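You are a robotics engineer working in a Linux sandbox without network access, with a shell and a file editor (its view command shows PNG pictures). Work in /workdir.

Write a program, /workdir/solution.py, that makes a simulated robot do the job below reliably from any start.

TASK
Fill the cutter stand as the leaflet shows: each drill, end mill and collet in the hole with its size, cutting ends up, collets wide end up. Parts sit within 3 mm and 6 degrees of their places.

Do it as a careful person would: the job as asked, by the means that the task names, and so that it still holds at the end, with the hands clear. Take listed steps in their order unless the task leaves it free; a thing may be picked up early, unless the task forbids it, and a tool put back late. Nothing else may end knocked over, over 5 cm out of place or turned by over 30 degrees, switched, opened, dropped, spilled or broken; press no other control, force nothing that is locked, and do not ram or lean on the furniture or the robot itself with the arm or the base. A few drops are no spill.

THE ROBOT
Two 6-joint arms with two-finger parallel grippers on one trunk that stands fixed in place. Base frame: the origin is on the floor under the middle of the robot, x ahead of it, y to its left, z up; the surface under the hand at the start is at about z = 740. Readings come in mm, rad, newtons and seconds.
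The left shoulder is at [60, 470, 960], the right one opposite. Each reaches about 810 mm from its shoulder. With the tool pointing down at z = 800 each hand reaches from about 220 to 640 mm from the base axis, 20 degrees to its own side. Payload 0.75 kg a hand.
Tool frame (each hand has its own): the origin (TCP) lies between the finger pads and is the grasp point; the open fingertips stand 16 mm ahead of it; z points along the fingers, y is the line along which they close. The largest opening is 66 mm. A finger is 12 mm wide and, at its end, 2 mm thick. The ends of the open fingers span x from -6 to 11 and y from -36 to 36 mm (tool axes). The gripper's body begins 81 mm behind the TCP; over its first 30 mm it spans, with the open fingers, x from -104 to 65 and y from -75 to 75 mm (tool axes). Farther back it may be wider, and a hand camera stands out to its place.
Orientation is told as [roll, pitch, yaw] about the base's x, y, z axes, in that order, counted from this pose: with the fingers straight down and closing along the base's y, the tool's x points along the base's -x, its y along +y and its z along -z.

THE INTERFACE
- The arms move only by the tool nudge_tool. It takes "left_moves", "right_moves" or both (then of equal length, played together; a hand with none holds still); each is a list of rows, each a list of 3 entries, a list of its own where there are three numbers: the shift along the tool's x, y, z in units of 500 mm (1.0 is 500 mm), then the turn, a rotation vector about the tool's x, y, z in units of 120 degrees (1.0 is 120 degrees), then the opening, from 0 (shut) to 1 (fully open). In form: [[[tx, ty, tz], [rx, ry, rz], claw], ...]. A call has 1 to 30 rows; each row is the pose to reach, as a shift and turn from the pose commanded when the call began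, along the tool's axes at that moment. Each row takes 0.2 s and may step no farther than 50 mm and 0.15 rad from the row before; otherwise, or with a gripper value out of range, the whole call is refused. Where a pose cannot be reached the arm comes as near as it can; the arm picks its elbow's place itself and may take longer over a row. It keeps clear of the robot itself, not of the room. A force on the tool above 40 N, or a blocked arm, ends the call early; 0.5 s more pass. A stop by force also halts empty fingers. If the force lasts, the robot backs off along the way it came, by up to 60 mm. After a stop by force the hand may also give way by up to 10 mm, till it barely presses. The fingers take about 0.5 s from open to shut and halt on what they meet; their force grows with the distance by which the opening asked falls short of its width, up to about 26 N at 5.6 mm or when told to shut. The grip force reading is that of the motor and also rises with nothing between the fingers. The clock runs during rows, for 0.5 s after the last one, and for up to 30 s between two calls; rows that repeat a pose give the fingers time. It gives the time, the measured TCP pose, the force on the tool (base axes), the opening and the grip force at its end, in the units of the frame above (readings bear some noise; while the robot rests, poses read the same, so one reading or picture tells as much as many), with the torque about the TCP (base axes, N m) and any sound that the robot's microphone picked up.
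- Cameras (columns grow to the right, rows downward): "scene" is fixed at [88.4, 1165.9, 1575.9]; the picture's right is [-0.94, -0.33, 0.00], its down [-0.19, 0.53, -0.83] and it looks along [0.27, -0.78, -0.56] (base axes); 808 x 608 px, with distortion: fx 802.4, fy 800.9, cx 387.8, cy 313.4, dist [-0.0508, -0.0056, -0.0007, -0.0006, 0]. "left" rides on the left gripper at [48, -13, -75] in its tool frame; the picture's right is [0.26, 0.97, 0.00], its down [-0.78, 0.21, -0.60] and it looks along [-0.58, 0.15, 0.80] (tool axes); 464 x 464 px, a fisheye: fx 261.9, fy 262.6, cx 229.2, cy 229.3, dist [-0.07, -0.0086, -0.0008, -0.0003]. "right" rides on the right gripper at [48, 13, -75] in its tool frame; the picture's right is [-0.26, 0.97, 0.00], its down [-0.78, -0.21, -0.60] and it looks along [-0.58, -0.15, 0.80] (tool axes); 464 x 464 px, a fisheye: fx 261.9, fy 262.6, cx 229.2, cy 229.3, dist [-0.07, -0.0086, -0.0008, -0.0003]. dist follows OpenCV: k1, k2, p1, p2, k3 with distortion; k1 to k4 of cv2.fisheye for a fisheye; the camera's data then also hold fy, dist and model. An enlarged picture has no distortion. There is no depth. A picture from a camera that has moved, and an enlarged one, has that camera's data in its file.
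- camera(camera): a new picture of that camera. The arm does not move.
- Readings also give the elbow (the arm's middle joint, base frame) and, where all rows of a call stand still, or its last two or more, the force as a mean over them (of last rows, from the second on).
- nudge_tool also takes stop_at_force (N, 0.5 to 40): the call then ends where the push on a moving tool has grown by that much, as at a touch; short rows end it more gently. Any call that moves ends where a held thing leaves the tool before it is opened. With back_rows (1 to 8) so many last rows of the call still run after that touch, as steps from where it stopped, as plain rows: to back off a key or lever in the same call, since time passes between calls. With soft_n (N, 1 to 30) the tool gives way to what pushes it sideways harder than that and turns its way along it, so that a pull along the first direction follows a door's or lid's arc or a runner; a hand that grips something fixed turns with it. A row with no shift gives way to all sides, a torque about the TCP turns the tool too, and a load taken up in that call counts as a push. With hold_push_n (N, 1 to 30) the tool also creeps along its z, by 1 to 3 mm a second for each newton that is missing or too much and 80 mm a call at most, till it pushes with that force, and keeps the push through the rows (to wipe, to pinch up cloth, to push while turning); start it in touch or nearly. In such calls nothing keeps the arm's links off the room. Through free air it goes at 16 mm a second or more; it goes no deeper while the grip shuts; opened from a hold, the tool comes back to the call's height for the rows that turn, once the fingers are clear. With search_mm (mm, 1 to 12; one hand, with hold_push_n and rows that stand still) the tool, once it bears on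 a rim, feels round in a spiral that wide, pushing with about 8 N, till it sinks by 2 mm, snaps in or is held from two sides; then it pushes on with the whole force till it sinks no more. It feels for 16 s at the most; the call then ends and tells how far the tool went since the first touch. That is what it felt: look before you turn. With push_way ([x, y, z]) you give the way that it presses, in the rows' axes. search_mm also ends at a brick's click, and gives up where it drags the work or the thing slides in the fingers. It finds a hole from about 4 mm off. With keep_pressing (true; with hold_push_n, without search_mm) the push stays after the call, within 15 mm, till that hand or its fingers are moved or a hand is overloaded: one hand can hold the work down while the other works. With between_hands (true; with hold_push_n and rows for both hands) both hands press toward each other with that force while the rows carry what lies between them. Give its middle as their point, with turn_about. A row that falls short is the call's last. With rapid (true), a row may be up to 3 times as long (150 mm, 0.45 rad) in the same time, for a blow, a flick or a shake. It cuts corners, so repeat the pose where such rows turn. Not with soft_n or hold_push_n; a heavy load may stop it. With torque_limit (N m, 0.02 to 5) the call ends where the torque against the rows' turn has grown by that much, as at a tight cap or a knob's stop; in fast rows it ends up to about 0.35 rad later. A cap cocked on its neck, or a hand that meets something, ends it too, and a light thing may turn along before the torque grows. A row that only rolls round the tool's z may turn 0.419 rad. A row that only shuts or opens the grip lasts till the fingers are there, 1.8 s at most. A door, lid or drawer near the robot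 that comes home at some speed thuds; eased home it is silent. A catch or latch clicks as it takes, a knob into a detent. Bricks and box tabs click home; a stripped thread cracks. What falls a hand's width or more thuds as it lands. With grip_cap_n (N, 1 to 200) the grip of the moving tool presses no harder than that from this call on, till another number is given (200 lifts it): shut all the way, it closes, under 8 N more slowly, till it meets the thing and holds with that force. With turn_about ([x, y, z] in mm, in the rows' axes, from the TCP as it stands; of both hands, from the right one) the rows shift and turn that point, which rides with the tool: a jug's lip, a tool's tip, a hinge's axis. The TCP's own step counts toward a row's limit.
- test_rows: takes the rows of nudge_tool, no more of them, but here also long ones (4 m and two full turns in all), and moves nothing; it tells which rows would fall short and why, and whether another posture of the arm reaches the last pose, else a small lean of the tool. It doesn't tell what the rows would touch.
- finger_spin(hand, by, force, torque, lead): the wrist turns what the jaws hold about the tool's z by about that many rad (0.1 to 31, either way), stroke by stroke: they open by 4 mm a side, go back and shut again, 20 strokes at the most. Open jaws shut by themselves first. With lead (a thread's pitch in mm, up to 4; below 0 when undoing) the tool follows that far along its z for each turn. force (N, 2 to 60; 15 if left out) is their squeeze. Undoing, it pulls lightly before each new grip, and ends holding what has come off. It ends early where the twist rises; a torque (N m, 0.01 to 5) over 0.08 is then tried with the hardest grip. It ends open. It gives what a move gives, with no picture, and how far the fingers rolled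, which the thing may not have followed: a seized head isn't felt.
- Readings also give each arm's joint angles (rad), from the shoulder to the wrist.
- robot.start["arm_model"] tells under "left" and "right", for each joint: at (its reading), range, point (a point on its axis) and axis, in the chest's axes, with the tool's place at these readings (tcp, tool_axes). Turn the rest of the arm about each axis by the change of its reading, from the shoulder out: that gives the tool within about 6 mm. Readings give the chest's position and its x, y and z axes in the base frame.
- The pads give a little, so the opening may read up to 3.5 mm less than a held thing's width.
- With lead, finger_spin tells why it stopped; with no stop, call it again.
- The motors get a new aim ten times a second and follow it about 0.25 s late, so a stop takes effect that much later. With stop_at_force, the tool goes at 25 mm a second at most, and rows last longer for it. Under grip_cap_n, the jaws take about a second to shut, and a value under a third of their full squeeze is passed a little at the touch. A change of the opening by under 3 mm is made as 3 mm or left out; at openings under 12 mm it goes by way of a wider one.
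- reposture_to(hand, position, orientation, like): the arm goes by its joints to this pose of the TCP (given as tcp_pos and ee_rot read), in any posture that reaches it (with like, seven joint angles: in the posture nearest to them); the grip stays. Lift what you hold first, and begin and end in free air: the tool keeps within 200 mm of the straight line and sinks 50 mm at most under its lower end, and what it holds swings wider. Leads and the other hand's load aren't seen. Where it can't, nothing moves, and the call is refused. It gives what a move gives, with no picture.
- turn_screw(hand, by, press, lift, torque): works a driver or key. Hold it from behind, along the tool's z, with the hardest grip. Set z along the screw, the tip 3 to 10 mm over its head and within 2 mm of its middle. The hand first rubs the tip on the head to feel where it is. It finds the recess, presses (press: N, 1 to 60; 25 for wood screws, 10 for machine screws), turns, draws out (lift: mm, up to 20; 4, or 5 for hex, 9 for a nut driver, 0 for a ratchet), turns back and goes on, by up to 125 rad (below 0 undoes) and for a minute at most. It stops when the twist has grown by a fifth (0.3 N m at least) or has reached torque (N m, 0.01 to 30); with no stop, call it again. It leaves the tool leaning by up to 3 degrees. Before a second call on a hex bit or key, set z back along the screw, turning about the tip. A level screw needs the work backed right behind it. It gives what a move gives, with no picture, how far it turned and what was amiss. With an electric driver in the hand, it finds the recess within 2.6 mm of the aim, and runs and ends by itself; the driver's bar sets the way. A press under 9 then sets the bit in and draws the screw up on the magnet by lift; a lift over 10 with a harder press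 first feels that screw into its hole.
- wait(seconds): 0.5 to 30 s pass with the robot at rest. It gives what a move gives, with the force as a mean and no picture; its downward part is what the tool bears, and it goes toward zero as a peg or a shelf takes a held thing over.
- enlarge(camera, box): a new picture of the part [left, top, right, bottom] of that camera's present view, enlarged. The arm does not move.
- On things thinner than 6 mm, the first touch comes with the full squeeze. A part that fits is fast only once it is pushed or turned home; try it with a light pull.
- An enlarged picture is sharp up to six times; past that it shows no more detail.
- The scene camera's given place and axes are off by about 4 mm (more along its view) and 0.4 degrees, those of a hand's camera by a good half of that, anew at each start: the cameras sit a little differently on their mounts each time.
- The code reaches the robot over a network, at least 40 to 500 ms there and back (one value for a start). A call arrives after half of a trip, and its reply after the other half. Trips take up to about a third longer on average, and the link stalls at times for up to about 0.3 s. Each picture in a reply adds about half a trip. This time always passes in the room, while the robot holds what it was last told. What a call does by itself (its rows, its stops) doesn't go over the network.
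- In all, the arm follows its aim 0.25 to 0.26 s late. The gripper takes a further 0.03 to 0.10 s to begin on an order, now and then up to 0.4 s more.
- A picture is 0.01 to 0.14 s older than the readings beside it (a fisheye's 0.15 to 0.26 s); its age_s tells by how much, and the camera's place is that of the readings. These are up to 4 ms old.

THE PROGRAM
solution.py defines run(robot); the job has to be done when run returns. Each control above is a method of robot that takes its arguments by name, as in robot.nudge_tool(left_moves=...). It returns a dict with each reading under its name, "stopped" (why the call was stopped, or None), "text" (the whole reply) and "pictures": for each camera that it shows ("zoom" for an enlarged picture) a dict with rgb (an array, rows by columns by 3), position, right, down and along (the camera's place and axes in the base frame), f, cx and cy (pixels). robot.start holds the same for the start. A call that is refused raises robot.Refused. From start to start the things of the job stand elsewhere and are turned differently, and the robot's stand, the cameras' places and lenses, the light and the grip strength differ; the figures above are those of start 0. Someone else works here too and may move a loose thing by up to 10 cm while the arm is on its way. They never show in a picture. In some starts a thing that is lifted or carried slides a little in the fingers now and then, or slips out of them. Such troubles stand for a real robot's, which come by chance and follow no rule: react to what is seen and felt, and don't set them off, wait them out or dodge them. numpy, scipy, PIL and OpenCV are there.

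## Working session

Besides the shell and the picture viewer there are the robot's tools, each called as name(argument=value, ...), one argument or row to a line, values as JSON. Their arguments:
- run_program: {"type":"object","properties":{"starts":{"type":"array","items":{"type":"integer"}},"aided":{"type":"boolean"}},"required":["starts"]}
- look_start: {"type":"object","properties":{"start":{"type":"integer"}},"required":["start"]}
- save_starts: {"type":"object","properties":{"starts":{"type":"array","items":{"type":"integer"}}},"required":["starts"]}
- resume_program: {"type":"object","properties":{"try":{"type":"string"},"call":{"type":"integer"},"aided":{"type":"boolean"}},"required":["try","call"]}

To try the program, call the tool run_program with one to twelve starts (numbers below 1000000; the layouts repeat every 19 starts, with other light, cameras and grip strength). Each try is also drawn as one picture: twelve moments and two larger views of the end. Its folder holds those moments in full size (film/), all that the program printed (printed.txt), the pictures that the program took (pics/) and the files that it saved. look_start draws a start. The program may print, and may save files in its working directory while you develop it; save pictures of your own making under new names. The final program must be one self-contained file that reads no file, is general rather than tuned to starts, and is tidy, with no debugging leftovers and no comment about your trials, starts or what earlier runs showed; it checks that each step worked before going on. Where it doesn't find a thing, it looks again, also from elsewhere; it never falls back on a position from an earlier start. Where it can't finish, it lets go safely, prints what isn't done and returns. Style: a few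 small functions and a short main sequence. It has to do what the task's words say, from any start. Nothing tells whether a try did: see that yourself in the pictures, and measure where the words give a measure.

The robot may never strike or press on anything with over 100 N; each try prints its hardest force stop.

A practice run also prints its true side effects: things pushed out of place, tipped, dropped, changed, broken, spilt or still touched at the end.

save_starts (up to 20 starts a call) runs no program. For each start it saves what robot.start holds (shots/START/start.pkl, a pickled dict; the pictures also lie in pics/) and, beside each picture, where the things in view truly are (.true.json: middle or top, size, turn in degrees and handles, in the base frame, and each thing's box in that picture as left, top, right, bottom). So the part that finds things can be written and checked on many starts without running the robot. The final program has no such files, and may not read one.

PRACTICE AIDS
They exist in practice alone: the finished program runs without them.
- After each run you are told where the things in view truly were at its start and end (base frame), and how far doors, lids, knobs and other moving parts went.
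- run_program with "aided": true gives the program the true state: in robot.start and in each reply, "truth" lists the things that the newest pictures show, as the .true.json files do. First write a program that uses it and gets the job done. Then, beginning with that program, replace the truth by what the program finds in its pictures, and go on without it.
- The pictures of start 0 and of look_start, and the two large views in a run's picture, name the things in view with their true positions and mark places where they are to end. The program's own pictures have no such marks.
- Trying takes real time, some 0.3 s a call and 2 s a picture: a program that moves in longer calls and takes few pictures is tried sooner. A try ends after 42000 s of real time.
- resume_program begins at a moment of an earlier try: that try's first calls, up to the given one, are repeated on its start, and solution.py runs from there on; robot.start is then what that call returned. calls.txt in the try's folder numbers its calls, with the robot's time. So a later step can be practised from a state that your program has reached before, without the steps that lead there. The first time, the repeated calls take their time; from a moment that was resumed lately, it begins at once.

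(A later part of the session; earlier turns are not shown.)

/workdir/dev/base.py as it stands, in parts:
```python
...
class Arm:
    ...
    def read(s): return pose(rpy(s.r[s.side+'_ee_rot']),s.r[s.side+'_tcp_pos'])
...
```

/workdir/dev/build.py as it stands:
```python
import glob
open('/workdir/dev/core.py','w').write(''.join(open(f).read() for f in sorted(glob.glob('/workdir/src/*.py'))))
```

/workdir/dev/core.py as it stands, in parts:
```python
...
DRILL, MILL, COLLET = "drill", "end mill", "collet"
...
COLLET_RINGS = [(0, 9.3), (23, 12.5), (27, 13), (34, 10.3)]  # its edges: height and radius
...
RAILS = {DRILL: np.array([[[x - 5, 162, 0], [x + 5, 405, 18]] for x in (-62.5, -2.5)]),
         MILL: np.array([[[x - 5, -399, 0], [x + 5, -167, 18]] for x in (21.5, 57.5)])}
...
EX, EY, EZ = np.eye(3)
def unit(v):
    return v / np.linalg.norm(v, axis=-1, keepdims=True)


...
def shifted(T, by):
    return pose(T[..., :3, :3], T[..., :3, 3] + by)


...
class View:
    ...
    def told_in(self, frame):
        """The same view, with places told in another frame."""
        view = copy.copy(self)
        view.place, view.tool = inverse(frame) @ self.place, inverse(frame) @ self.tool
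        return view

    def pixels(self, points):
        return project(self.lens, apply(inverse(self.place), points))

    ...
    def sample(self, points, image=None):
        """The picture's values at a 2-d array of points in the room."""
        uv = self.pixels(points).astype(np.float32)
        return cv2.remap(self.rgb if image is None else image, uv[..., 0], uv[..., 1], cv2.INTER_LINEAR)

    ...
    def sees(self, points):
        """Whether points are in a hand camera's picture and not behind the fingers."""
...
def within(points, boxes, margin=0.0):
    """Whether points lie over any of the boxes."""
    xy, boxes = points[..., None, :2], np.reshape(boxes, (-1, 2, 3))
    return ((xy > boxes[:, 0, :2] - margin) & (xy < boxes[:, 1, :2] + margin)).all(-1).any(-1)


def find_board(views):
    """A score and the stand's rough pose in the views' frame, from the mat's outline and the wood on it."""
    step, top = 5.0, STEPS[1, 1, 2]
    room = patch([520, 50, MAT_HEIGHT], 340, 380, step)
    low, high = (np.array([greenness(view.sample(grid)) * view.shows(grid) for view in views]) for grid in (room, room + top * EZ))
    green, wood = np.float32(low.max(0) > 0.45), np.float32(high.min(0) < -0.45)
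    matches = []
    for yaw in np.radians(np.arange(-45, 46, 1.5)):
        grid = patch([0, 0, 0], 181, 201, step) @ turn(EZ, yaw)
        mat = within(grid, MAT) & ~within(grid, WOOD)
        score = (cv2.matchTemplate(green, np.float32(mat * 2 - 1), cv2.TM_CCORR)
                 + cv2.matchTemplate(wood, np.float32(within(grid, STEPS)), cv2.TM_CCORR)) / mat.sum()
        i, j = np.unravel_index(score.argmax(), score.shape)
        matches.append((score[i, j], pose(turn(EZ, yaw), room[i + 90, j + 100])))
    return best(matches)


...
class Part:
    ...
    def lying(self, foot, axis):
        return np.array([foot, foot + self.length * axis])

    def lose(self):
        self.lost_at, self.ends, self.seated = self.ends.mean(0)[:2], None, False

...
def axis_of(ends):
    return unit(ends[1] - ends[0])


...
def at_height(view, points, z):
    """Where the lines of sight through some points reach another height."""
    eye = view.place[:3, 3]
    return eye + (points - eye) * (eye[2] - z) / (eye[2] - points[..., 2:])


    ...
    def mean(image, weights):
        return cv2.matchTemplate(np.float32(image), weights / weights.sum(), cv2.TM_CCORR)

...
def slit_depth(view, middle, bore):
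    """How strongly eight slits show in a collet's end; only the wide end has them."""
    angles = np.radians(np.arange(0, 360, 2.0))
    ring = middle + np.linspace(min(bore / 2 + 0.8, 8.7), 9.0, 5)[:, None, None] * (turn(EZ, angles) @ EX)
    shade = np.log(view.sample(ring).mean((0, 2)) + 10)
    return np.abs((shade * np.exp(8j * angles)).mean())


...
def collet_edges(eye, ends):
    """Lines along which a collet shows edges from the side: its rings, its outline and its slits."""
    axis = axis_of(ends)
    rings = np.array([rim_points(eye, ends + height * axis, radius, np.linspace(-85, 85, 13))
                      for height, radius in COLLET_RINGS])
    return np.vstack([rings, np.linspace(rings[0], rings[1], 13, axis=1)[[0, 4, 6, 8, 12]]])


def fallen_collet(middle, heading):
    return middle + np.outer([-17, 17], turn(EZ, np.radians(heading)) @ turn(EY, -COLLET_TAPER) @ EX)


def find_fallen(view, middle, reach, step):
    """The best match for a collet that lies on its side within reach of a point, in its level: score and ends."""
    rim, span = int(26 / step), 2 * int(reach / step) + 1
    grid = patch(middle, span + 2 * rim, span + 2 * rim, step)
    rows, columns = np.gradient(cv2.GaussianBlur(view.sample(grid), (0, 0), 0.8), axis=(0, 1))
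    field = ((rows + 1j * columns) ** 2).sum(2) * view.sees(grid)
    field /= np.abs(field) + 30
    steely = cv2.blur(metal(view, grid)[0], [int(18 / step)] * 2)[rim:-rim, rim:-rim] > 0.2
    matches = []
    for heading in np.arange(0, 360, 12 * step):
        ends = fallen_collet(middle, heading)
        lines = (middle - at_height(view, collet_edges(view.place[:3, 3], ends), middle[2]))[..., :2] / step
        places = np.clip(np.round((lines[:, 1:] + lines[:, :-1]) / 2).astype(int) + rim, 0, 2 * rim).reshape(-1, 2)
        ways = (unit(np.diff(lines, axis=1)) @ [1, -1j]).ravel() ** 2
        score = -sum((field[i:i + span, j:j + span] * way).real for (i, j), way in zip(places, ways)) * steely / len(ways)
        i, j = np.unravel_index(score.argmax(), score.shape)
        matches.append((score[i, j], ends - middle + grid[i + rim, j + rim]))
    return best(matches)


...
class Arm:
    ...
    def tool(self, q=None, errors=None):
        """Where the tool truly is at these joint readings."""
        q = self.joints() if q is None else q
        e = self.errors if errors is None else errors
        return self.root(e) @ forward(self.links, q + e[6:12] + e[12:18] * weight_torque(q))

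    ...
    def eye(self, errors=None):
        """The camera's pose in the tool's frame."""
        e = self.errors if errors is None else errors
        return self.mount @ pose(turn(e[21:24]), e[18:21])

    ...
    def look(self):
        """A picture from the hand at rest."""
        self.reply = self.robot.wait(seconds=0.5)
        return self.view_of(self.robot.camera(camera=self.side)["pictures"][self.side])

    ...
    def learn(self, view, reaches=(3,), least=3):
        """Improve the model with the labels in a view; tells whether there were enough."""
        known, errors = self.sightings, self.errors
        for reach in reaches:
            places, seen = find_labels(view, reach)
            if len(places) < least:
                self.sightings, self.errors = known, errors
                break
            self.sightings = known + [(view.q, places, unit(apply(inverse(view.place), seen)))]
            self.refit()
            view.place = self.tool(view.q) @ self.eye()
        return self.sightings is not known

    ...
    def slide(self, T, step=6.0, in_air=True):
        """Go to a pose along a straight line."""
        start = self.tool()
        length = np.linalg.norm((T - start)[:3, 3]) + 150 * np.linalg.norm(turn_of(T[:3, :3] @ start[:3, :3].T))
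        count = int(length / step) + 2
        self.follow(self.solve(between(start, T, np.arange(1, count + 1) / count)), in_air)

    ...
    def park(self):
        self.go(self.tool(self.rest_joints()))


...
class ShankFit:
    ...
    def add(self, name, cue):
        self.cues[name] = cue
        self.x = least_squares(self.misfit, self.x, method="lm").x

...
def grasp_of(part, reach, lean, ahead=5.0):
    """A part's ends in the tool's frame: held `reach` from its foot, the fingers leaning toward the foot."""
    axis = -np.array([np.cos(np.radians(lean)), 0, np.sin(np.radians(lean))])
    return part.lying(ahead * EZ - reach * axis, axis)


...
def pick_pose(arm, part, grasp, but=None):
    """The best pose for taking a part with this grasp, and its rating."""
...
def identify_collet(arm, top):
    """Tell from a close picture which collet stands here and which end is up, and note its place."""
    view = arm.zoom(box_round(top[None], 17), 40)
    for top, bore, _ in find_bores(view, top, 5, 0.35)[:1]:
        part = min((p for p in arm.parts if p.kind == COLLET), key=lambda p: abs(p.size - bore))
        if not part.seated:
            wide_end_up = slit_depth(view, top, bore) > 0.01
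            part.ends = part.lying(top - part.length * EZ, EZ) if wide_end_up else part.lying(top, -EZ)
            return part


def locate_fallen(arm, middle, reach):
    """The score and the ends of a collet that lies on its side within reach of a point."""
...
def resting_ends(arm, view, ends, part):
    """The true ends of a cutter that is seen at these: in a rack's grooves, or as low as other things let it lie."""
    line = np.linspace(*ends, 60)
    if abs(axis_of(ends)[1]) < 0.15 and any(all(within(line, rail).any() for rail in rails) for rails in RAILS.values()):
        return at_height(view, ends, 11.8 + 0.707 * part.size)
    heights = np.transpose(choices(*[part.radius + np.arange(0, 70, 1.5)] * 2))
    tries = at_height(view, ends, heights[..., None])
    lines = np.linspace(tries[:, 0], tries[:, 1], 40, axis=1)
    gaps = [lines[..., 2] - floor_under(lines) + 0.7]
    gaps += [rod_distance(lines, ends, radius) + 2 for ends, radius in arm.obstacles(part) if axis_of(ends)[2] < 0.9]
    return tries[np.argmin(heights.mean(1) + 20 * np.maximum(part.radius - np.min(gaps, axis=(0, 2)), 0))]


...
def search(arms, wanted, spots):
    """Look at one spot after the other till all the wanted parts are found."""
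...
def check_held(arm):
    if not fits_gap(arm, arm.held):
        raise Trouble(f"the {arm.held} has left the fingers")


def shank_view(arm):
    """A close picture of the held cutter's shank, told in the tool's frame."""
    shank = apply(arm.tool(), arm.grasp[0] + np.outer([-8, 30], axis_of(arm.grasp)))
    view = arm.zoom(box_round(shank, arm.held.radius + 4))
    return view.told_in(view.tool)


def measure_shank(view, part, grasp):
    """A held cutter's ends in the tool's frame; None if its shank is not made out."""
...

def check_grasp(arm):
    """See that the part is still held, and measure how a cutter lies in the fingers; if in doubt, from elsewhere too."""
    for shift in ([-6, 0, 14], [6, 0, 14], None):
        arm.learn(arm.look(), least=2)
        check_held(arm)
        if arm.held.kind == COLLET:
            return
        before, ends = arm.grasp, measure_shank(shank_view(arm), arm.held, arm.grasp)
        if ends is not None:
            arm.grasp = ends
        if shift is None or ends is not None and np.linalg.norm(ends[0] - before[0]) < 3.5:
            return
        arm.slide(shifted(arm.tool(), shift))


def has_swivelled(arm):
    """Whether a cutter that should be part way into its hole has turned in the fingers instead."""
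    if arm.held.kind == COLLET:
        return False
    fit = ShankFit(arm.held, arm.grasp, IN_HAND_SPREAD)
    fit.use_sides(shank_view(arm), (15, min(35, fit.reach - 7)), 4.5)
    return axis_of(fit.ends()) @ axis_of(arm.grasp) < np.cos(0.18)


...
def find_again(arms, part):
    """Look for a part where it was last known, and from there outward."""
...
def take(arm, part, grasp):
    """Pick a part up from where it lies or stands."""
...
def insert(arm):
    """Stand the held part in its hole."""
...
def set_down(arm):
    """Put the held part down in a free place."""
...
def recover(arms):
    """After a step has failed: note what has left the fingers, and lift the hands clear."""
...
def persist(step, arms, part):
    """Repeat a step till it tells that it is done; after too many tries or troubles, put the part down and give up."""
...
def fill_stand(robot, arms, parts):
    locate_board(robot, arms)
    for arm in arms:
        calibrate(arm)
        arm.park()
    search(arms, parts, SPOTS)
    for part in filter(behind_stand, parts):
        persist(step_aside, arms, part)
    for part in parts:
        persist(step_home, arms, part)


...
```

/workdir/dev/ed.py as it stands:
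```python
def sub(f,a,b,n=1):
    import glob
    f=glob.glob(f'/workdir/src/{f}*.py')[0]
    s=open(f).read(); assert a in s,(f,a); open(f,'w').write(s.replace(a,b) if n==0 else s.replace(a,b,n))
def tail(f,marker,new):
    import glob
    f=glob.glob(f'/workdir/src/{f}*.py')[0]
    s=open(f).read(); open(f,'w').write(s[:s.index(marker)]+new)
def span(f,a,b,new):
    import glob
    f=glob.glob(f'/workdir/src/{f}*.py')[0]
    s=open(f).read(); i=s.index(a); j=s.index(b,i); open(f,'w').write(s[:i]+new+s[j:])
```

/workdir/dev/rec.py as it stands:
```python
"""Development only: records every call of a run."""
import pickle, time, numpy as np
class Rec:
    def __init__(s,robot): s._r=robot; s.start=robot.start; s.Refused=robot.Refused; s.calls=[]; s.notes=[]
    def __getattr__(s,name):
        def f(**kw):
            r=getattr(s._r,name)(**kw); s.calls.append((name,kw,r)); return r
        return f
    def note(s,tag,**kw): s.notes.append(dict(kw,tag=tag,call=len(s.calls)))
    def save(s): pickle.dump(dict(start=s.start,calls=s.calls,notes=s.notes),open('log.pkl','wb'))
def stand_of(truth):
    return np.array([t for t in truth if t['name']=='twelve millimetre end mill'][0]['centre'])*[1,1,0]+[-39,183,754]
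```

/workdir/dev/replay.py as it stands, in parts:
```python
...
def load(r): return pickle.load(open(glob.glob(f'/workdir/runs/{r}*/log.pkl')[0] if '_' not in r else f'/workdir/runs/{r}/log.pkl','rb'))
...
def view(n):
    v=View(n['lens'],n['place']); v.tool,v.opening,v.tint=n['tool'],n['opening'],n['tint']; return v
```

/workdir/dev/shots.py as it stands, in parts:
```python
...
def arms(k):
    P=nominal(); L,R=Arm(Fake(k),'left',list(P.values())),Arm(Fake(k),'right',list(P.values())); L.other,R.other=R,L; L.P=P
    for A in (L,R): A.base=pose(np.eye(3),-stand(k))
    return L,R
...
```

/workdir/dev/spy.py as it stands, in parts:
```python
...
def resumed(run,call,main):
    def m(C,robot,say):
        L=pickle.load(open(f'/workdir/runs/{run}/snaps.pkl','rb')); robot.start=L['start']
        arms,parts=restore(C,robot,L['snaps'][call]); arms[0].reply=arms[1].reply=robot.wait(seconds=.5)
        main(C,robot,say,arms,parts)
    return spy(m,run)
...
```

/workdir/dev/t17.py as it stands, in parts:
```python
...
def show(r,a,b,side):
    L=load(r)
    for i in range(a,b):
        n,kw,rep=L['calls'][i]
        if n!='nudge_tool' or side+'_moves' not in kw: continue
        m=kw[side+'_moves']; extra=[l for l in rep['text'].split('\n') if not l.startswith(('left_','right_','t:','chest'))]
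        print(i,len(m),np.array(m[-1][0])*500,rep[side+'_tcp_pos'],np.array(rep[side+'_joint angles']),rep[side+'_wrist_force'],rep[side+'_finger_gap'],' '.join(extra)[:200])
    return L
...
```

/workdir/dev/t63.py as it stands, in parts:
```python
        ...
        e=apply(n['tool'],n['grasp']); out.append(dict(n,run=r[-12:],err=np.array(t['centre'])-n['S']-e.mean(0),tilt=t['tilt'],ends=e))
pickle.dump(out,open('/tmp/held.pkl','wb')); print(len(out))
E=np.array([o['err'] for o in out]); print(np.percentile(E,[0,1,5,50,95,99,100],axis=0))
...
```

```bash
cd /workdir && cat > dev/t64.py <<'E'
from replay import *
H=pickle.load(open('/tmp/held.pkl','rb'))
def edge_field(rgb):
    rows, columns = np.gradient(cv2.GaussianBlur(rgb, (0, 0), 0.8), axis=(0, 1))
    field = ((rows + 1j * columns) ** 2).sum(2)
    return field / (np.abs(field) + 30)
def slide_scores(view,grasp,slides,sides=(0,)):
    field=edge_field(view.rgb); S=[]
    for s in slides:
      row=[]
      for y in sides:
        ends=grasp-s*axis_of(grasp)+y*EY
        lines=view.pixels(collet_edges(view.place[:3,3],ends)[:4,1:-1])[...,::-1]
        i,j=np.round((lines[:,1:]+lines[:,:-1])/2).astype(int).T
        ways=(unit(np.diff(lines,axis=1))@[1,-1j]).T**2
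        row.append(-(field[i,j]*ways).real.mean())
      S.append(max(row))
    return np.array(S)
slides=np.arange(-5,15,.25); R=[]
for o in H:
    v=view(o).told_in(o['tool']); S=slide_scores(v,o['grasp'],slides)
    s=slides[S.argmax()]; other=S[np.abs(slides-s)>3].max()
    R.append((s,-o['err'][2],S.max(),other))
    if abs(s+o['err'][2])>2.2 or o['err'][2]<-5: print(o['run'],o['call'],np.round(R[-1],2),o['err'])
R=np.array(R); print(np.percentile(np.c_[R[:,0]-R[:,1],R[:,2],R[:,2]-R[:,3]],[0,1,5,50,95,100],axis=0))
E
python3 dev/t64.py
```

```text
/027_start20 1591 [11.25 11.33  0.5   0.23] [  0.59  -1.1  -11.33]
/027_start20 1597 [11.   11.01  0.51  0.25] [  1.02  -0.69 -11.01]
/027_start20 1603 [ 9.25 10.95  0.48  0.26] [  0.4   -0.41 -10.95]
/027_start20 1609 [ 9.25 10.82  0.42  0.24] [ -0.19  -1.21 -10.82]
/027_start20 1615 [11.5  10.09  0.44  0.2 ] [  2.03  -0.13 -10.09]
/027_start20 1621 [ 9.25 10.44  0.41  0.38] [ -0.18  -1.07 -10.44]
/027_start20 1627 [ 9.5  10.47  0.39  0.27] [  1.68  -0.87 -10.47]
/027_start20 1633 [ 8.5  10.62  0.37  0.23] [ -1.4   -1.71 -10.62]
029_start104 685 [10.5  10.9   0.37  0.23] [  0.83  -0.49 -10.9 ]
029_start104 691 [10.   10.45  0.37  0.24] [  0.43  -0.53 -10.45]
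029_start104 697 [10.5  11.42  0.39  0.26] [  0.91  -0.56 -11.42]
029_start104 703 [ 9.25 10.77  0.33  0.21] [ -1.21  -1.19 -10.77]
029_start104 709 [11.5  10.36  0.68  0.24] [  2.41  -0.18 -10.36]
029_start104 715 [ 9.25 10.15  0.47  0.21] [ -0.28  -0.51 -10.15]
029_start104 721 [10.    9.5   0.57  0.23] [ 0.3  -0.58 -9.5 ]
029_start104 727 [7.5  9.8  0.42 0.24] [-1.87 -1.29 -9.8 ]
[[-2.3   0.32  0.03]
 [-2.05  0.36  0.09]
 [-1.51  0.4   0.14]
 [-0.39  0.56  0.34]
 [ 0.65  0.69  0.49]
 [ 1.53  0.8   0.61]]
```

```bash
cd /workdir && grep -h -B3 -A7 "!! stopped" runs/029_*/out.txt runs/028_*/out.txt runs/023_*/out.txt | grep -v "PRINT\|  pre\| collet [0-9]" | cut -c1-170
```

```text
[220] take l 12 mm drill [-104.1  318.8   20.3   46.9  318.9   20.3] 70/32/5
[228]   gap l 11.1
[229]   !! stopped in row 11 (left hand): the held thing left the tool; the commanded pose is now the measured one
[231] look [-28.8 317.8]
[236]   cutter 12 mm drill [-107.3  317.9   43.7  318.4] True dL -0.2 dw -1.1
[237]   cutter 11 mm drill [-101.8  246.6   36.7  248.6] True dL -2.8 dw -1.9
[237] take l 12 mm drill [-106.8  318.3   20.3   44.2  318.9   20.3] 70/36/5
[244]   gap l 10.9
--
[247] take l 11 mm drill [-102.   248.3   19.6   40.   249.    19.6] 70/28/5
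[255]   gap l 10.0
[257]   !! stopped in row 9 (left hand): the held thing left the tool; the commanded pose is now the measured one
[259] look [ 14.8 202.2]
[264]   cutter 11 mm drill [-75.2 231.6  67.8 227.7] True dL 1.2 dw -1.0
[264] take l 11 mm drill [-74.7 232.   19.6  67.2 227.7  19.6] 50/28/5
[272]   gap l 9.8
[278]   held l [0.9, 0.91, 0.91] foot moved [ 0.2  0.8 -3.3] gap 9.8
--
[115] take l 9 mm drill [-98.5 388.7  18.2  26.5 388.7  18.2] 62/42/5
[123]   gap l 7.9
[124]   !! stopped in row 7 (left hand): the held thing left the tool; the commanded pose is now the measured one
[126] look [-35.5 386.4]
[132]   cutter 12 mm drill [-105.   316.6   45.5  317.8] True dL -0.7 dw 0.1
[133]   cutter 11 mm drill [-101.   245.5   37.   248.1] True dL -2.8 dw 0.1
[134]   cutter 6 mm drill [-91.5 352.6   1.5 353.1] True dL -1.4 dw -0.4 err [-0.3 -0.1 -0. ] dtilt 0
[135]   cutter 9 mm drill [-98.3 387.6  21.7 388.2] True dL -2.1 dw -0.6 err [ 0.2 -0.4 -0.2] dtilt 0
[136]   cutter 8 mm drill [-97.5 282.2  18.5 283.2] True dL -0.8 dw 0.9 err [0.8 0.2 0.5] dtilt 0
--
[374] take r 12 mm end mill [  -4.1 -181.1   20.3   78.9 -183.9   20.3] 44/-0/8
[382]   gap r 11.2
[383]   !! stopped in row 7 (right hand): the held thing left the tool; the commanded pose is now the measured one
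[385] look [  39.2 -184.7]
[393]   cutter 12 mm end mill [  -4.6 -183.1   79.9 -183.5] True dL 0.3 dw -1.2 err [-0.5 -0.2 -0.3] dtilt 0
[394]   cutter 10 mm end mill [   2.3 -304.5   73.3 -302.8] True dL -0.2 dw 0.0 err [-1.   0.   0.1] dtilt 0
[395]   cutter 6 mm end mill [  10.4 -223.    66.4 -222.9] True dL -0.6 dw -0.6 err [-0.9 -0.1 -0. ] dtilt 0
--
[662]   gap r 24.4
[663]   !! stopped in row 10 (right hand): the held thing left the tool; the commanded pose is now the measured one
[665] look [  81.3 -271.3]
[671]   fallen? 0.61 [  97.5 -297.9   11.8] heading -91
[671] take r 12 mm collet [  97.8 -281.     9.5   97.1 -314.7   14.2] 26/36/11
[676]   fallen? 0.63 [  97.5 -298.3   11.8] heading -91
--
[585]   gap l 24.6
[586]   !! stopped in row 12 (left hand): the held thing left the tool; the commanded pose is now the measured one
[588] look [ -92.5 -268.6]
[598] take l 10 mm collet [ -91.8 -266.6    0.   -91.8 -266.6   34. ] 31/50/5
--
[205] take l 12 mm drill [-104.3  319.    20.3   46.7  319.3   20.3] 70/36/5
[213]   gap l 11.2
[214]   !! stopped in row 11 (left hand): the held thing left the tool; the commanded pose is now the measured one
[216] look [-27.6 318.1]
[221]   cutter 12 mm drill [-107.3  317.9   45.7  318.6] True dL -0.2 dw -0.9
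[222]   cutter 11 mm drill [-102.1  246.7   36.9  248.8] True dL -2.8 dw -1.4
[222] take l 12 mm drill [-105.8  318.3   20.3   45.2  319.    20.3] 70/36/5
[229]   gap l 11.0
--
[233]   hand over
[238]   held l [0.79, 0.81, 0.81] foot moved [-0.6 -0.4  0.2] gap 11.0
[244]   gap r 11.3
[246]   !! stopped in row 12 (right hand): the held thing left the tool; the commanded pose is now the measured one
[248] look [-112.2  -48.2]
[258]   collet None [-47.4 -98.6] []
[259]   cutter None [-136.6  -13.3  -35.4 -134.7] True
[259] look [-110.  -70.]
```

```bash
cd /workdir && python3 - <<'E'
import glob,re,numpy as np
np.set_printoptions(precision=1,suppress=True)
E=[]
for f in sorted(glob.glob('runs/02[389]_*/out.txt')):
    L=open(f).read().split('\n')
    for i,l in enumerate(L):
        m=re.search(r'pre \[(.+?)\] err \[(.*?)\]',l)
        if m:
            e=np.array(m.group(2).split(),float); E.append(e)
            if np.linalg.norm(e)>2.8: print(f[5:-8],L[i-1][:40],l,'|',[x[:90] for x in L[i+1:i+5] if 'held' in x or 'Trouble' in x][:1])
print(len(E),np.percentile(E,[0,1,5,50,95,99,100],axis=0))
E
```

```text
028_start74 [475] take r 6 mm end mill [  10.6 -222. [480]   pre [0.48, 0.66] err [-0.8  3.3  0.2] dtilt -0 | ['[489]   held r [0.88, 0.9, 0.9] foot moved [ 0.1 -0.8  0.1] gap 4.6 err [-0.6 -1.2 -0.1] d']
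029_start104 [487] take r 6 mm end mill [  10.3 -222. [493]   pre [0.58, 0.73] err [-5.2 -3.4 -0.2] dtilt 0 | ['[493] PRINT Trouble: there is no room to take the 6 mm end mill']
282 [[-5.2 -3.4 -0.4]
 [-2.4 -1.4 -0.2]
 [-1.8 -0.6 -0.1]
 [-0.4  0.3  0.2]
 [ 0.6  1.2  0.7]
 [ 0.9  1.7  0.7]
 [ 1.3  3.3  0.8]]
```

```bash
cd /workdir && cat > dev/e_.py <<'E'
from ed import *
sub('36','''def fallen_collet(''','''def edge_field(rgb):
    """Each pixel's edge as a complex number of length up to 1, at twice the angle of its normal."""
    rows, columns = np.gradient(cv2.GaussianBlur(rgb, (0, 0), 0.8), axis=(0, 1))
    field = ((rows + 1j * columns) ** 2).sum(2)
    return field / (np.abs(field) + 30)


def pieces(lines):
    """The middles (row, column) of the pieces of some lines in a picture, and weights that pick out edges along them."""
    middles = np.round((lines[:, 1:] + lines[:, :-1]) / 2).astype(int).reshape(-1, 2)
    return middles, -(unit(np.diff(lines, axis=1)) @ [1, -1j]).ravel() ** 2 / len(middles)


def fallen_collet(''')
span('36','    rows, columns = np.gradient(cv2.GaussianBlur(view.sample(grid)','    steely','''    field = edge_field(view.sample(grid)) * view.sees(grid)
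''')
span('36','        places = np.clip(np.round((lines','        i, j = np.unravel_index(score.argmax(), score.shape)\n        matches.append((score[i, j], ends','''        places, weights = pieces(np.clip(lines + rim, 0, 2 * rim))
        score = sum((field[i:i + span, j:j + span] * weight).real for (i, j), weight in zip(places, weights)) * steely
''')
sub('40','''            view.place = self.tool(view.q) @ self.eye()
''','''            view.tool, view.place = self.tool(view.q), self.tool(view.q) @ self.eye()
''')
span('58','def check_grasp','def has_swivelled','''def measure_collet(view, grasp):
    """A held collet's ends in the tool's frame, from where along its axis its rings show."""
    field = edge_field(view.rgb)

    def match(ends):
        rings = collet_edges(view.place[:3, 3], ends)[:len(COLLET_RINGS), 1:-1]
        places, weights = pieces(view.pixels(rings)[..., ::-1])
        return (field[tuple(places.T)] @ weights).real

    return max((grasp - slide * axis_of(grasp) for slide in np.arange(-5, 14, 0.25)), key=match)


def check_grasp(arm):
    """See that the part is still held, and measure how it lies in the fingers; if in doubt, from elsewhere too."""
    for shift in ([-6, 0, 14], [6, 0, 14], None):
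        view, before = arm.look(), arm.grasp
        arm.learn(view, least=2)
        check_held(arm)
        if arm.held.kind == COLLET:
            ends = measure_collet(view.told_in(view.tool), before)
        else:
            ends = measure_shank(shank_view(arm), arm.held, before)
        if ends is not None:
            arm.grasp = ends
        if shift is None or ends is not None and np.linalg.norm(ends[0] - before[0]) < 3.5:
            return
        arm.slide(shifted(arm.tool(), shift))


''')
sub('10','''TRAYS = ''','''GROOVES = np.r_[178 + 35 * np.arange(7), -183 - 40 * np.arange(6)]  # where, along y, the rails are notched
TRAYS = ''')
span('56','    line = np.linspace(*ends, 60)','    heights = ','''    racked = at_height(view, ends, 11.8 + 0.707 * part.size)
    line, in_groove = np.linspace(*racked, 60), np.abs(racked[:, 1:2] - GROOVES).max(0).min() < 6
    if in_groove and any(all(within(line, rail).any() for rail in rails) for rails in RAILS.values()):
        return racked
''')
sub('70','''    for part in parts:
        persist(step_home, arms, part)
''','''    for part in parts + parts:  # one that was hidden or shut in gets a second turn
        if not part.seated:
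            persist(step_home, arms, part)
''')
E
python3 dev/e_.py && python3 dev/build.py && cat > dev/t65.py <<'E'
from replay import *
H=pickle.load(open('/tmp/held.pkl','rb')); R=[]
for o in H:
    v=view(o).told_in(o['tool']); e=measure_collet(v,o['grasp']); R.append((e[0]-o['grasp'][0])@axis_of(e)-o['err'][2])
print(np.percentile(R,[0,1,5,50,95,100]))
L=load('029_start60')
for n in L['notes']:
    if n['tag']=='view' and n['call'] in (671,676): print(find_fallen(view(n),np.array([95,-296,12.]),6,.4))
E
python3 dev/t65.py; grep -n "def find_fallen" -A22 dev/core.py
```

```text
[-1.53 -1.35 -0.65  0.39  1.51  2.3 ]
(np.float64(0.6258257764162732), array([[  97.75, -281.17,    9.63],
       [  97.05, -314.83,   14.37]]))
(np.float64(0.6419387424055683), array([[  97.75, -281.97,    9.63],
       [  97.05, -315.63,   14.37]]))
540:def find_fallen(view, middle, reach, step):
541-    """The best match for a collet that lies on its side within reach of a point, in its level: score and ends."""
542-    rim, span = int(26 / step), 2 * int(reach / step) + 1
543-    grid = patch(middle, span + 2 * rim, span + 2 * rim, step)
544-    field = edge_field(view.sample(grid)) * view.sees(grid)
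545-    steely = cv2.blur(metal(view, grid)[0], [int(18 / step)] * 2)[rim:-rim, rim:-rim] > 0.2
546-    matches = []
547-    for heading in np.arange(0, 360, 12 * step):
548-        ends = fallen_collet(middle, heading)
549-        lines = (middle - at_height(view, collet_edges(view.place[:3, 3], ends), middle[2]))[..., :2] / step
550-        places, weights = pieces(np.clip(lines + rim, 0, 2 * rim))
551-        score = sum((field[i:i + span, j:j + span] * weight).real for (i, j), weight in zip(places, weights)) * steely
552-        i, j = np.unravel_index(score.argmax(), score.shape)
553-        matches.append((score[i, j], ends - middle + grid[i + rim, j + rim]))
554-    return best(matches)
555-
556-
557-@dataclass
558-class Bar:
559-    """What looks like a lying cutter; its ends are the foot and the tip."""
560-    ends: np.ndarray
561-    width: float
562-    gold: bool
```

```bash
cd /workdir && cat > dev/e_.py <<'E'
from ed import *
sub('36','''        places, weights = pieces(np.clip(lines + rim, 0, 2 * rim))
''','''        places, weights = pieces(lines)
        places = np.clip(places + rim, 0, 2 * rim)
''')
E
python3 dev/e_.py && python3 dev/build.py && cat > dev/e5.py <<'E'
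"""Practice harness: stands collets on their heads, to exercise the recovery."""
import numpy as np
def make(spots):
  def main(C,robot,say,arms,parts):
    relay=C.relay_spot
    for p in parts:
        if p.kind!=C.COLLET or p.seated: continue
        try:
          if p.size in spots:
            x,y=spots[p.size]; goal=p.lying(np.array([x,y,34.]),-C.EZ); up=C.grasp_of(p,31,50); down=C.grasp_of(p,17,-46,8)
            a=max(arms,key=lambda a:C.pick_pose(a,p,up)[1]); b=max(arms,key=lambda a:C.pick_pose(a,C.Part(p.kind,p.size,goal),down,p)[1])
            R=[C.fallen_collet([-130,y,12],h) for y in (-100,-30,40,110) for h in (0,80,130,180,230,280)]
            e=max(R,key=lambda e:min(C.pick_pose(a,C.Part(p.kind,p.size,e),C.grasp_of(p,31,50)+[0,0,0],p)[1]+.3,C.pick_pose(b,C.Part(p.kind,p.size,e),down,p)[1]))
            up=C.grasp_of(p,28,44,6)
            C.take(a,p,up); C.relay_spot=lambda arm:e; C.set_down(a)
            try: C.take(b,p,down)
            except C.Trouble as t: say('harness',t); C.find_again(arms,p); C.take(b,p,down)
            C.relay_spot=lambda arm:goal; C.set_down(b); b.park(); p.lose(); say('FLIPPED',p)
        except C.Trouble as t: say('harness failed',t); C.recover(arms)
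        C.relay_spot=relay
        C.persist(C.step_home,arms,p); say('RESULT',p,p.seated)
    for a in arms: a.park()
    print([str(p) for p in parts if not p.seated])
  return main
E
python3 - <<'E'
import pickle
for r in ('029_start75','029_start99'):
    S=pickle.load(open(f'/workdir/runs/{r}/snaps.pkl','rb'))['snaps']; seen=set()
    for k,s in S.items():
        n=sum(p['seated'] for p in s['parts'])
        if n==13 and n not in seen: print(r,n,k,[(p['size'],p['ends'][0,:2].round()) for p in s['parts'][13:]]); seen.add(n)
E
```

```text
029_start75 13 517 [(6, array([-129., -340.])), (8, array([ 129., -307.])), (10, array([-119.,  -71.])), (12, array([ -35., -336.])), (14, array([ -37., -209.])), (16, array([-129., -276.]))]
029_start99 13 508 [(6, array([ -93., -385.])), (8, array([-140., -385.])), (10, array([-120.,  -15.])), (12, array([ -36., -370.])), (14, array([-132., -136.])), (16, array([-129., -275.]))]
```

```bash
cd /workdir && cat > solution.py <<'E'
import sys; sys.path.insert(0,'/workdir/dev')
from spy import resumed
import e5
run=resumed('029_start75',517,e5.make({6:(-96,-230),8:(-160,-150),10:(-102,0),12:(-160,40),14:(-15,-300),16:(-130,-120)}))
E
```

```text
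(no output)
```

resume_program(
  try="029_start75",
  call=517,
  aided=true,
)

```text
start 75: the program ran to its end; ended at 2030 s after 364 calls; force stops 0; side effects: none; picture: runs/030_start75/film.png
truly, at the start (base frame, mm): six millimetre collet middle [380.0, -260.0, 771.0], turned -90.0 degrees; eight millimetre collet middle [637.0, -228.0, 771.0], turned 142.0 degrees; ten millimetre collet middle [390.0, 10.0, 771.0], turned -165.0 degrees; twelve millimetre collet middle [473.0, -257.0, 771.0], turned -176.0 degrees; fourteen millimetre collet middle [472.0, -129.0, 771.0], turned -80.0 degrees; sixteen millimetre collet middle [380.0, -195.0, 771.0], turned -90.0 degrees; six millimetre end mill middle [548.0, -143.0, 770.0], turned -90.0 degrees; eight millimetre end mill middle [548.0, -303.0, 772.0], turned -90.0 degrees; ten millimetre end mill middle [548.0, -223.0, 773.0], turned -90.0 degrees; twelve millimetre end mill middle [548.0, -103.0, 774.0], turned -90.0 degrees; fourteen millimetre end mill middle [548.0, -263.0, 776.0], turned -90.0 degrees; sixteen millimetre end mill middle [548.0, -183.0, 777.0], turned -90.0 degrees; six millimetre jobber drill middle [465.0, 433.0, 770.0], turned -90.0 degrees; seven millimetre jobber drill middle [469.0, 293.0, 771.0], turned -90.0 degrees; eight millimetre jobber drill middle [472.0, 363.0, 772.0], turned -90.0 degrees; nine millimetre jobber drill middle [474.0, 468.0, 772.0], turned -90.0 degrees
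truly, at the end (base frame, mm): six millimetre collet middle [468.0, 185.0, 779.0], turned -59.0 degrees; eight millimetre collet middle [468.0, 143.0, 779.0], turned 172.0 degrees; ten millimetre collet middle [468.0, 101.0, 779.0], turned -143.0 degrees; twelve millimetre collet middle [468.0, 59.0, 779.0], turned -141.0 degrees; fourteen millimetre collet middle [468.0, 17.0, 779.0], turned -43.0 degrees; sixteen millimetre collet middle [468.0, -25.0, 779.0], turned -96.0 degrees; six millimetre end mill middle [518.0, 185.0, 798.0], turned 165.0 degrees; eight millimetre end mill middle [518.0, 143.0, 801.0], turned 0.0 degrees; ten millimetre end mill middle [518.0, 101.0, 806.0], turned 4.0 degrees; twelve millimetre end mill middle [518.0, 59.0, 811.0], turned -21.0 degrees; fourteen millimetre end mill middle [518.0, 17.0, 813.0], turned -14.0 degrees; sixteen millimetre end mill middle [518.0, -25.0, 816.0], turned -29.0 degrees; six millimetre jobber drill middle [568.0, 191.0, 820.0], turned -90.0 degrees; seven millimetre jobber drill middle [568.0, 154.0, 828.0], turned -87.0 degrees; eight millimetre jobber drill middle [568.0, 117.0, 832.0], turned -95.0 degrees; nine millimetre jobber drill middle [568.0, 80.0, 836.0], turned -95.0 degrees
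[]
```

```bash
cd /workdir && cut -c1-170 runs/030*/out.txt | grep -v "  pre \|sink True"
```

```text
[1] take r 6 mm collet [-128.8 -340.1    0.  -128.8 -340.1   34. ] 28/44/6
[8]   collet 6 mm collet [-133.3 -339.6] [(np.float64(5.8), 0.94)] err [ 3.  -0.4  0. ] dtilt 0
[11]   gap r 24.3
[15]   !! right hand out of reach, approached as far as the arm can: row 5 (row 5: joint 2 at its end (1 is at the shoulder); short by 3.0 mm and 0.0 rad)
[15] harness failed the right arm stopped: out of reach
[18]   set down [-150. -150.    0. -150. -150.   34.]
[23] take l 6 mm collet [-150. -150.    0. -150. -150.   34.] 31/50/5
[31]   collet 6 mm collet [-150. -152.] [(np.float64(6.0), 0.96)] err [-0.3 -0.3  0. ] dtilt 0
[34]   gap l 24.8
[39]   held l [] foot moved [-0.2  0.  -0.2] gap 24.8 err [0.7 0.1 0.7] dtilt 2
[47]   seated 6 mm collet True [] err [1.4 0.  0. ] dtilt 0
[47] RESULT 6 mm collet True
[47] take r 8 mm collet [ 128.7 -307.3    0.   128.7 -307.3   34. ] 28/44/6
[53]   collet None [ 125.2 -307.3] []
[53] harness failed the 8 mm collet is not where it was
[55] look [ 128.7 -307.3]
[60]   collet 8 mm collet [ 127.9 -308.1] [(np.float64(8.0), 0.98)] err [-1.2 -0.6  0. ] dtilt 0
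[60] take r 8 mm collet [ 128.6 -307.4    0.   128.6 -307.4   34. ] 31/60/5
[65]   collet 8 mm collet [ 126.6 -308.4] [(np.float64(7.9), 0.97)] err [0.5 0.1 0. ] dtilt 0
[68]   gap r 24.8
[69]   set down [-120. -150.    0. -120. -150.   34.]
[73] take l 8 mm collet [-120. -150.    0. -120. -150.   34.] 31/50/5
[80]   collet 8 mm collet [-119.5 -149. ] [(np.float64(7.9), 0.97)] err [0.5 0.  0. ] dtilt 0
[83]   gap l 24.5
[87]   held l [] foot moved [0. 0. 0.] gap 24.5 err [0.3 0.1 0.8] dtilt 1
[95]   seated 8 mm collet True [] err [1.4 1.  0. ] dtilt 0
[95] RESULT 8 mm collet True
[95] take l 10 mm collet [-119.2  -70.8    0.  -119.2  -70.8   34. ] 28/44/6
[100]   collet 10 mm collet [-121.2  -70.3] [(np.float64(9.8), 0.95)] err [1.3 0.  0. ] dtilt 0
[103]   gap l 24.6
[109] take l 10 mm collet [-132.9   93.4    9.6 -127.1  126.6   14.4] 17/-46/8
[115]   fallen? 0.53 [-129.2  114.    12. ] heading 77
[118]   gap l 24.4
[126] FLIPPED 10 mm collet
[126] look [-102.    0.]
[131]   collet 10 mm collet [-102.    -1.6] [(np.float64(9.2), 0.91)] err [ 0.7 -0.4  0. ] dtilt 0
[131] take l 10 mm collet [-102.3   -0.6   34.  -102.3   -0.6    0. ] 17/-46/8
[137]   collet 10 mm collet [-102.3   -1.6] [(np.float64(9.7), 0.92)] err [1.1 0.6 0. ] dtilt 0
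[140]   gap l 23.7
[141]   set down [-127.9   93.4    9.6 -122.1  126.6   14.4]
[146] take l 10 mm collet [-127.9   93.4    9.6 -122.1  126.6   14.4] 26/36/11
[152]   fallen? 0.54 [-126.2  110.8   12. ] heading 82
[155]   gap l 24.3
[160]   held l [] foot moved [-1.   0.  -0.7] gap 24.3 err [ 2.4 -0.1 -0.2] dtilt 2
[168]   seated 10 mm collet True [] err [0.4 0.  0. ] dtilt 0
[168] RESULT 10 mm collet True
[168] take r 12 mm collet [ -34.8 -336.4    0.   -34.8 -336.4   34. ] 28/44/6
[176]   collet 12 mm collet [ -39.8 -336.4] [(np.float64(11.7), 0.96)] err [ 2.8 -0.9  0. ] dtilt 0
[179]   gap r 24.4
[186] take l 12 mm collet [-132.9  -13.4    9.6 -127.1  -46.6   14.4] 17/-46/8
[193]   fallen? 0.62 [-129.6  -34.8   12. ] heading -82
[196]   gap l 24.3
[204] FLIPPED 12 mm collet
[204] look [-160.   40.]
[209]   collet 12 mm collet [-160.8   40. ] [(np.float64(11.4), 0.93)] err [ 0.2 -0.4  0. ] dtilt 0
[209] take l 12 mm collet [-160.8   40.4   34.  -160.8   40.4    0. ] 17/-46/8
[214]   collet 12 mm collet [-160.8   39.9] [(np.float64(11.6), 0.92)] err [ 0.5 -0.2  0. ] dtilt 0
[217]   gap l 23.0
[218]   set down [-127.9   93.4    9.6 -122.1  126.6   14.4]
[223] take l 12 mm collet [-127.9   93.4    9.6 -122.1  126.6   14.4] 26/36/11
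[229]   fallen? 0.55 [-119.8  110.    12. ] heading 77
[232]   gap l 24.3
[237]   held l [] foot moved [-0.2  0.  -0.1] gap 24.3 err [ 1.6 -0.5 -0.3] dtilt 2
[245]   seated 12 mm collet True [] err [0.4 0.  0. ] dtilt 0
[245] RESULT 12 mm collet True
[245] take r 14 mm collet [ -37.3 -209.2    0.   -37.3 -209.2   34. ] 28/44/6
[252]   collet 14 mm collet [ -40.3 -208.8] [(np.float64(14.0), 0.95)] err [2.  0.4 0. ] dtilt 0
[255]   gap r 24.4
[262] take r 14 mm collet [-119.2 -112.9    9.6 -140.8  -87.1   14.4] 17/-46/8
[268]   fallen? 0.62 [-124.   -98.8   12. ] heading 125
[268] harness there is no room to take the 14 mm collet
[268] take r 14 mm collet [-114.4 -112.6    9.6 -133.6  -85.    14.4] 17/-46/8
[273]   fallen? 0.60 [-124.8  -97.2   12. ] heading 125
[273] harness failed there is no room to take the 14 mm collet
[276] take l 14 mm collet [-115.2 -111.     9.6 -134.4  -83.4   14.4] 26/36/11
[285]   fallen? 0.61 [-125.6  -97.2   12. ] heading 125
[288]   gap l 24.4
[295]   held l [] foot moved [-0.8  0.  -0.6] gap 24.4 err [ 1.1 -0.9 -0.3] dtilt 2
[303]   seated 14 mm collet True [] err [1.4 0.  0. ] dtilt 0
[303] RESULT 14 mm collet True
[303] take r 16 mm collet [-128.8 -275.6    0.  -128.8 -275.6   34. ] 28/44/6
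[311]   collet 16 mm collet [-133.3 -275.1] [(np.float64(15.9), 0.93)] err [3.4 0.1 0. ] dtilt 0
[314]   gap r 24.6
[321] take r 16 mm collet [-119.2 -112.9    9.6 -140.8  -87.1   14.4] 17/-46/8
[327]   fallen? 0.65 [-128.4  -99.6   12. ] heading 130
[327] harness there is no room to take the 16 mm collet
[327] take r 16 mm collet [-117.7 -112.6    9.6 -139.1  -86.6   14.4] 17/-46/8
[332]   fallen? 0.63 [-131.6  -96.4   12. ] heading 130
[332] harness failed there is no room to take the 16 mm collet
[335] take l 16 mm collet [-120.9 -109.4    9.6 -142.3  -83.4   14.4] 26/36/11
[344]   fallen? 0.48 [-127.6  -97.2   12. ] heading 134
[347]   gap l 24.3
[354]   held l [] foot moved [-0.4  0.  -0.3] gap 24.3 err [ 2.1  1.  -0.3] dtilt 4
[362]   seated 16 mm collet True [] err [1.4 0.  0. ] dtilt 0
[362] RESULT 16 mm collet True
[364] real time 923
```

```bash
cd /workdir && cat > dev/e_.py <<'E'
from ed import *
span('56','''        part = min((p for p in arm.parts if p.kind == COLLET)''','''            return part''','''        wide_end_up = slit_depth(view, top, bore) > 0.01
        size = bore if wide_end_up else bore + 0.5
        part = min((p for p in arm.parts if p.kind == COLLET), key=lambda p: abs(p.size - size))
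        if not part.seated:
            part.ends = part.lying(top - part.length * EZ, EZ) if wide_end_up else part.lying(top, -EZ)
''')
E
python3 dev/e_.py && python3 dev/build.py && python3 - <<'E'
s=open('/workdir/dev/e5.py').read()
s=s.replace("            a=max(arms,key=lambda a:C.pick_pose(a,p,up)[1]); b=","""            if C.pick_pose(arms[0],p,up)[1]<.3 or p.ends[0,1]<-170: C.persist(C.step_aside,arms,p)
            a=arms[0]; b=""").replace("C.grasp_of(p,31,50)+[0,0,0],p)[1]+.3","C.grasp_of(p,28,44,6),p)[1]").replace("up=C.grasp_of(p,31,50);","up=C.grasp_of(p,28,44,6);")
open('/workdir/dev/e5.py','w').write(s)
E
cat > solution.py <<'E'
import sys; sys.path.insert(0,'/workdir/dev')
from spy import resumed
import e5
run=resumed('029_start75',517,e5.make({6:(-160,-230),8:(-96,-190),14:(-160,-130),16:(-125,120)}))
E
```

```text
(no output)
```

resume_program(
  try="029_start75",
  call=517,
  aided=true,
)

```text
start 75: the program ran to its end; ended at 2278 s after 465 calls; force stops 0; side effects: none; picture: runs/031_start75/film.png
truly, at the start (base frame, mm): six millimetre collet middle [380.0, -260.0, 771.0], turned -90.0 degrees; eight millimetre collet middle [637.0, -228.0, 771.0], turned 142.0 degrees; ten millimetre collet middle [390.0, 10.0, 771.0], turned -165.0 degrees; twelve millimetre collet middle [473.0, -257.0, 771.0], turned -176.0 degrees; fourteen millimetre collet middle [472.0, -129.0, 771.0], turned -80.0 degrees; sixteen millimetre collet middle [380.0, -195.0, 771.0], turned -90.0 degrees; six millimetre end mill middle [548.0, -143.0, 770.0], turned -90.0 degrees; eight millimetre end mill middle [548.0, -303.0, 772.0], turned -90.0 degrees; ten millimetre end mill middle [548.0, -223.0, 773.0], turned -90.0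 degrees; twelve millimetre end mill middle [548.0, -103.0, 774.0], turned -90.0 degrees; fourteen millimetre end mill middle [548.0, -263.0, 776.0], turned -90.0 degrees; sixteen millimetre end mill middle [548.0, -183.0, 777.0], turned -90.0 degrees; six millimetre jobber drill middle [465.0, 433.0, 770.0], turned -90.0 degrees; seven millimetre jobber drill middle [469.0, 293.0, 771.0], turned -90.0 degrees; eight millimetre jobber drill middle [472.0, 363.0, 772.0], turned -90.0 degrees; nine millimetre jobber drill middle [474.0, 468.0, 772.0], turned -90.0 degrees
truly, at the end (base frame, mm): six millimetre collet middle [468.0, 185.0, 779.0], turned 98.0 degrees; eight millimetre collet middle [467.0, 144.0, 779.0], turned -82.0 degrees; ten millimetre collet middle [467.0, 101.0, 779.0], turned -154.0 degrees; twelve millimetre collet middle [468.0, 59.0, 779.0], turned -166.0 degrees; fourteen millimetre collet middle [467.0, 17.0, 779.0], turned -47.0 degrees; sixteen millimetre collet middle [467.0, -25.0, 779.0], turned -79.0 degrees; six millimetre end mill middle [518.0, 185.0, 798.0], turned 165.0 degrees; eight millimetre end mill middle [518.0, 143.0, 801.0], turned -1.0 degrees; ten millimetre end mill middle [518.0, 101.0, 806.0], turned 4.0 degrees; twelve millimetre end mill middle [517.0, 59.0, 811.0], turned -21.0 degrees; fourteen millimetre end mill middle [517.0, 17.0, 813.0], turned -14.0 degrees; sixteen millimetre end mill middle [517.0, -25.0, 816.0], turned -34.0 degrees; six millimetre jobber drill middle [568.0, 191.0, 820.0], turned -90.0 degrees; seven millimetre jobber drill middle [568.0, 154.0, 828.0], turned -88.0 degrees; eight millimetre jobber drill middle [568.0, 117.0, 832.0], turned -95.0 degrees; nine millimetre jobber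 drill middle [567.0, 80.0, 836.0], turned -96.0 degrees
Trouble: the fingers shut to 21.7 mm on the 14 mm collet
[]
```

```bash
cd /workdir && cut -c1-150 runs/031*/out.txt | grep -v "  pre \|sink True\|gap \|seated" | awk '/FLIPPED|harness/{p=1} p{print} /RESULT/{p=0}'
```

```text
[49] FLIPPED 6 mm collet
[49] look [-160. -230.]
[54]   collet 12 mm collet [ -36.8 -336.4] [(np.float64(11.9), 0.97)] err [-0.5 -0.6  0. ] dtilt 0
[55]   collet 14 mm collet [ -38.4 -208.4] [(np.float64(14.0), 0.98)] err [-0.3  0.4  0. ] dtilt 0
[56]   collet 16 mm collet [-129.6 -275.6] [(np.float64(16.1), 0.95)] err [-0.7 -0.4  0. ] dtilt 0
[57]   collet 6 mm collet [-160.8 -228.4] [(np.float64(5.5), 0.9)] err [-0.5  0.4  0. ] dtilt 0
[57] take l 6 mm collet [-160.1 -228.4   34.  -160.1 -228.4    0. ] 17/-46/11
[64]   collet 6 mm collet [-161.1 -228.4] [(np.float64(5.6), 0.91)] err [0.8 0.4 0. ] dtilt 0
[68]   set down [-127.9   93.4    9.6 -122.1  126.6   14.4]
[74] take l 6 mm collet [-127.9   93.4    9.6 -122.1  126.6   14.4] 26/36/11
[81]   fallen? 0.58 [-125.4  110.    12. ] heading 82
[98] RESULT 6 mm collet True
[149] FLIPPED 8 mm collet
[149] look [ -96. -190.]
[154]   collet 16 mm collet [-128.8 -274.8] [(np.float64(16.0), 0.96)] err [-1.2 -0.9  0. ] dtilt 0
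[155]   collet 12 mm collet [ -36.8 -335.6] [(np.float64(11.9), 0.97)] err [-0.9 -1.4  0. ] dtilt 0
[156]   collet 10 mm collet [-121.6  -69.2] [(np.float64(10.0), 0.97)] err [-0.7  0.2  0. ] dtilt 0
[157]   collet 14 mm collet [ -38.4 -208.4] [(np.float64(14.1), 0.96)] err [-0.3  0.1  0. ] dtilt 0
[158]   collet 8 mm collet [ -94.4 -190. ] [(np.float64(7.3), 0.92)] err [-0.2 -0.7  0. ] dtilt 0
[158] take l 8 mm collet [ -94.4 -189.3   34.   -94.4 -189.3    0. ] 17/-115/11
[165]   collet 8 mm collet [ -94.9 -189.8] [(np.float64(7.8), 0.95)] err [-0.4 -0.2  0. ] dtilt 0
[169]   set down [-120.  120.   34. -120.  120.    0.]
[174] take l 8 mm collet [-120.  120.   34. -120.  120.    0.] 17/-46/8
[181]   collet 8 mm collet [-122.  119.] [(np.float64(7.6), 0.9)] err [ 0.4 -0.3  0. ] dtilt 0
[185]   set down [-127.9   93.4    9.6 -122.1  126.6   14.4]
[191] take l 8 mm collet [-127.9   93.4    9.6 -122.1  126.6   14.4] 26/36/11
[198]   fallen? 0.56 [-122.2  110.    12. ] heading 77
[215] RESULT 8 mm collet True
[307] FLIPPED 14 mm collet
[307] look [-160. -130.]
[313]   collet 16 mm collet [-129.6 -274.8] [(np.float64(16.0), 0.97)] err [-0.7 -0.9  0. ] dtilt 0
[314]   collet 14 mm collet [-160. -130.] [(np.float64(13.2), 0.94)] err [0.  0.7 0. ] dtilt 0
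[314] take l 14 mm collet [-159.7 -129.7   34.  -159.7 -129.7    0. ] 17/-46/8
[320]   collet 14 mm collet [-160.2 -129.7] [(np.float64(13.7), 0.95)] err [0.9 0.3 0. ] dtilt 0
[325] PRINT Trouble: the fingers shut to 21.7 mm on the 14 mm collet
[327] look [-160.5 -129.3]
[333]   collet 16 mm collet [-129.3 -274.9] [(np.float64(16.0), 0.97)] err [-0.7 -0.8  0. ] dtilt 0
[334]   collet 14 mm collet [-161.3 -129.3] [(np.float64(13.4), 0.94)] err [-0.4 -0.   0. ] dtilt 0
[334] take l 14 mm collet [-160.2 -129.    34.  -160.2 -129.     0. ] 17/-46/8
[340]   collet 14 mm collet [-160.8 -129.5] [(np.float64(13.7), 0.94)] err [0.5 0.5 0. ] dtilt 0
[344]   set down [-127.9   93.4    9.6 -122.1  126.6   14.4]
[350] take l 14 mm collet [-127.9   93.4    9.6 -122.1  126.6   14.4] 26/36/11
[357]   fallen? 0.57 [-124.6  108.8   12. ] heading 77
[374] RESULT 14 mm collet True
[422] FLIPPED 16 mm collet
[422] look [-125.  120.]
[427]   collet 16 mm collet [-125.   118.4] [(np.float64(15.3), 0.93)] err [0.  0.2 0. ] dtilt 0
[427] take l 16 mm collet [-124.7  118.8   34.  -124.7  118.8    0. ] 17/-46/8
[432]   collet 16 mm collet [-125.2  118.2] [(np.float64(15.5), 0.91)] err [0.9 0.4 0. ] dtilt 0
[436]   set down [-127.9   93.4    9.6 -122.1  126.6   14.4]
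[441] take l 16 mm collet [-127.9   93.4    9.6 -122.1  126.6   14.4] 26/36/11
[447]   fallen? 0.62 [-125.  110.   12.] heading 82
[463] RESULT 16 mm collet True
```

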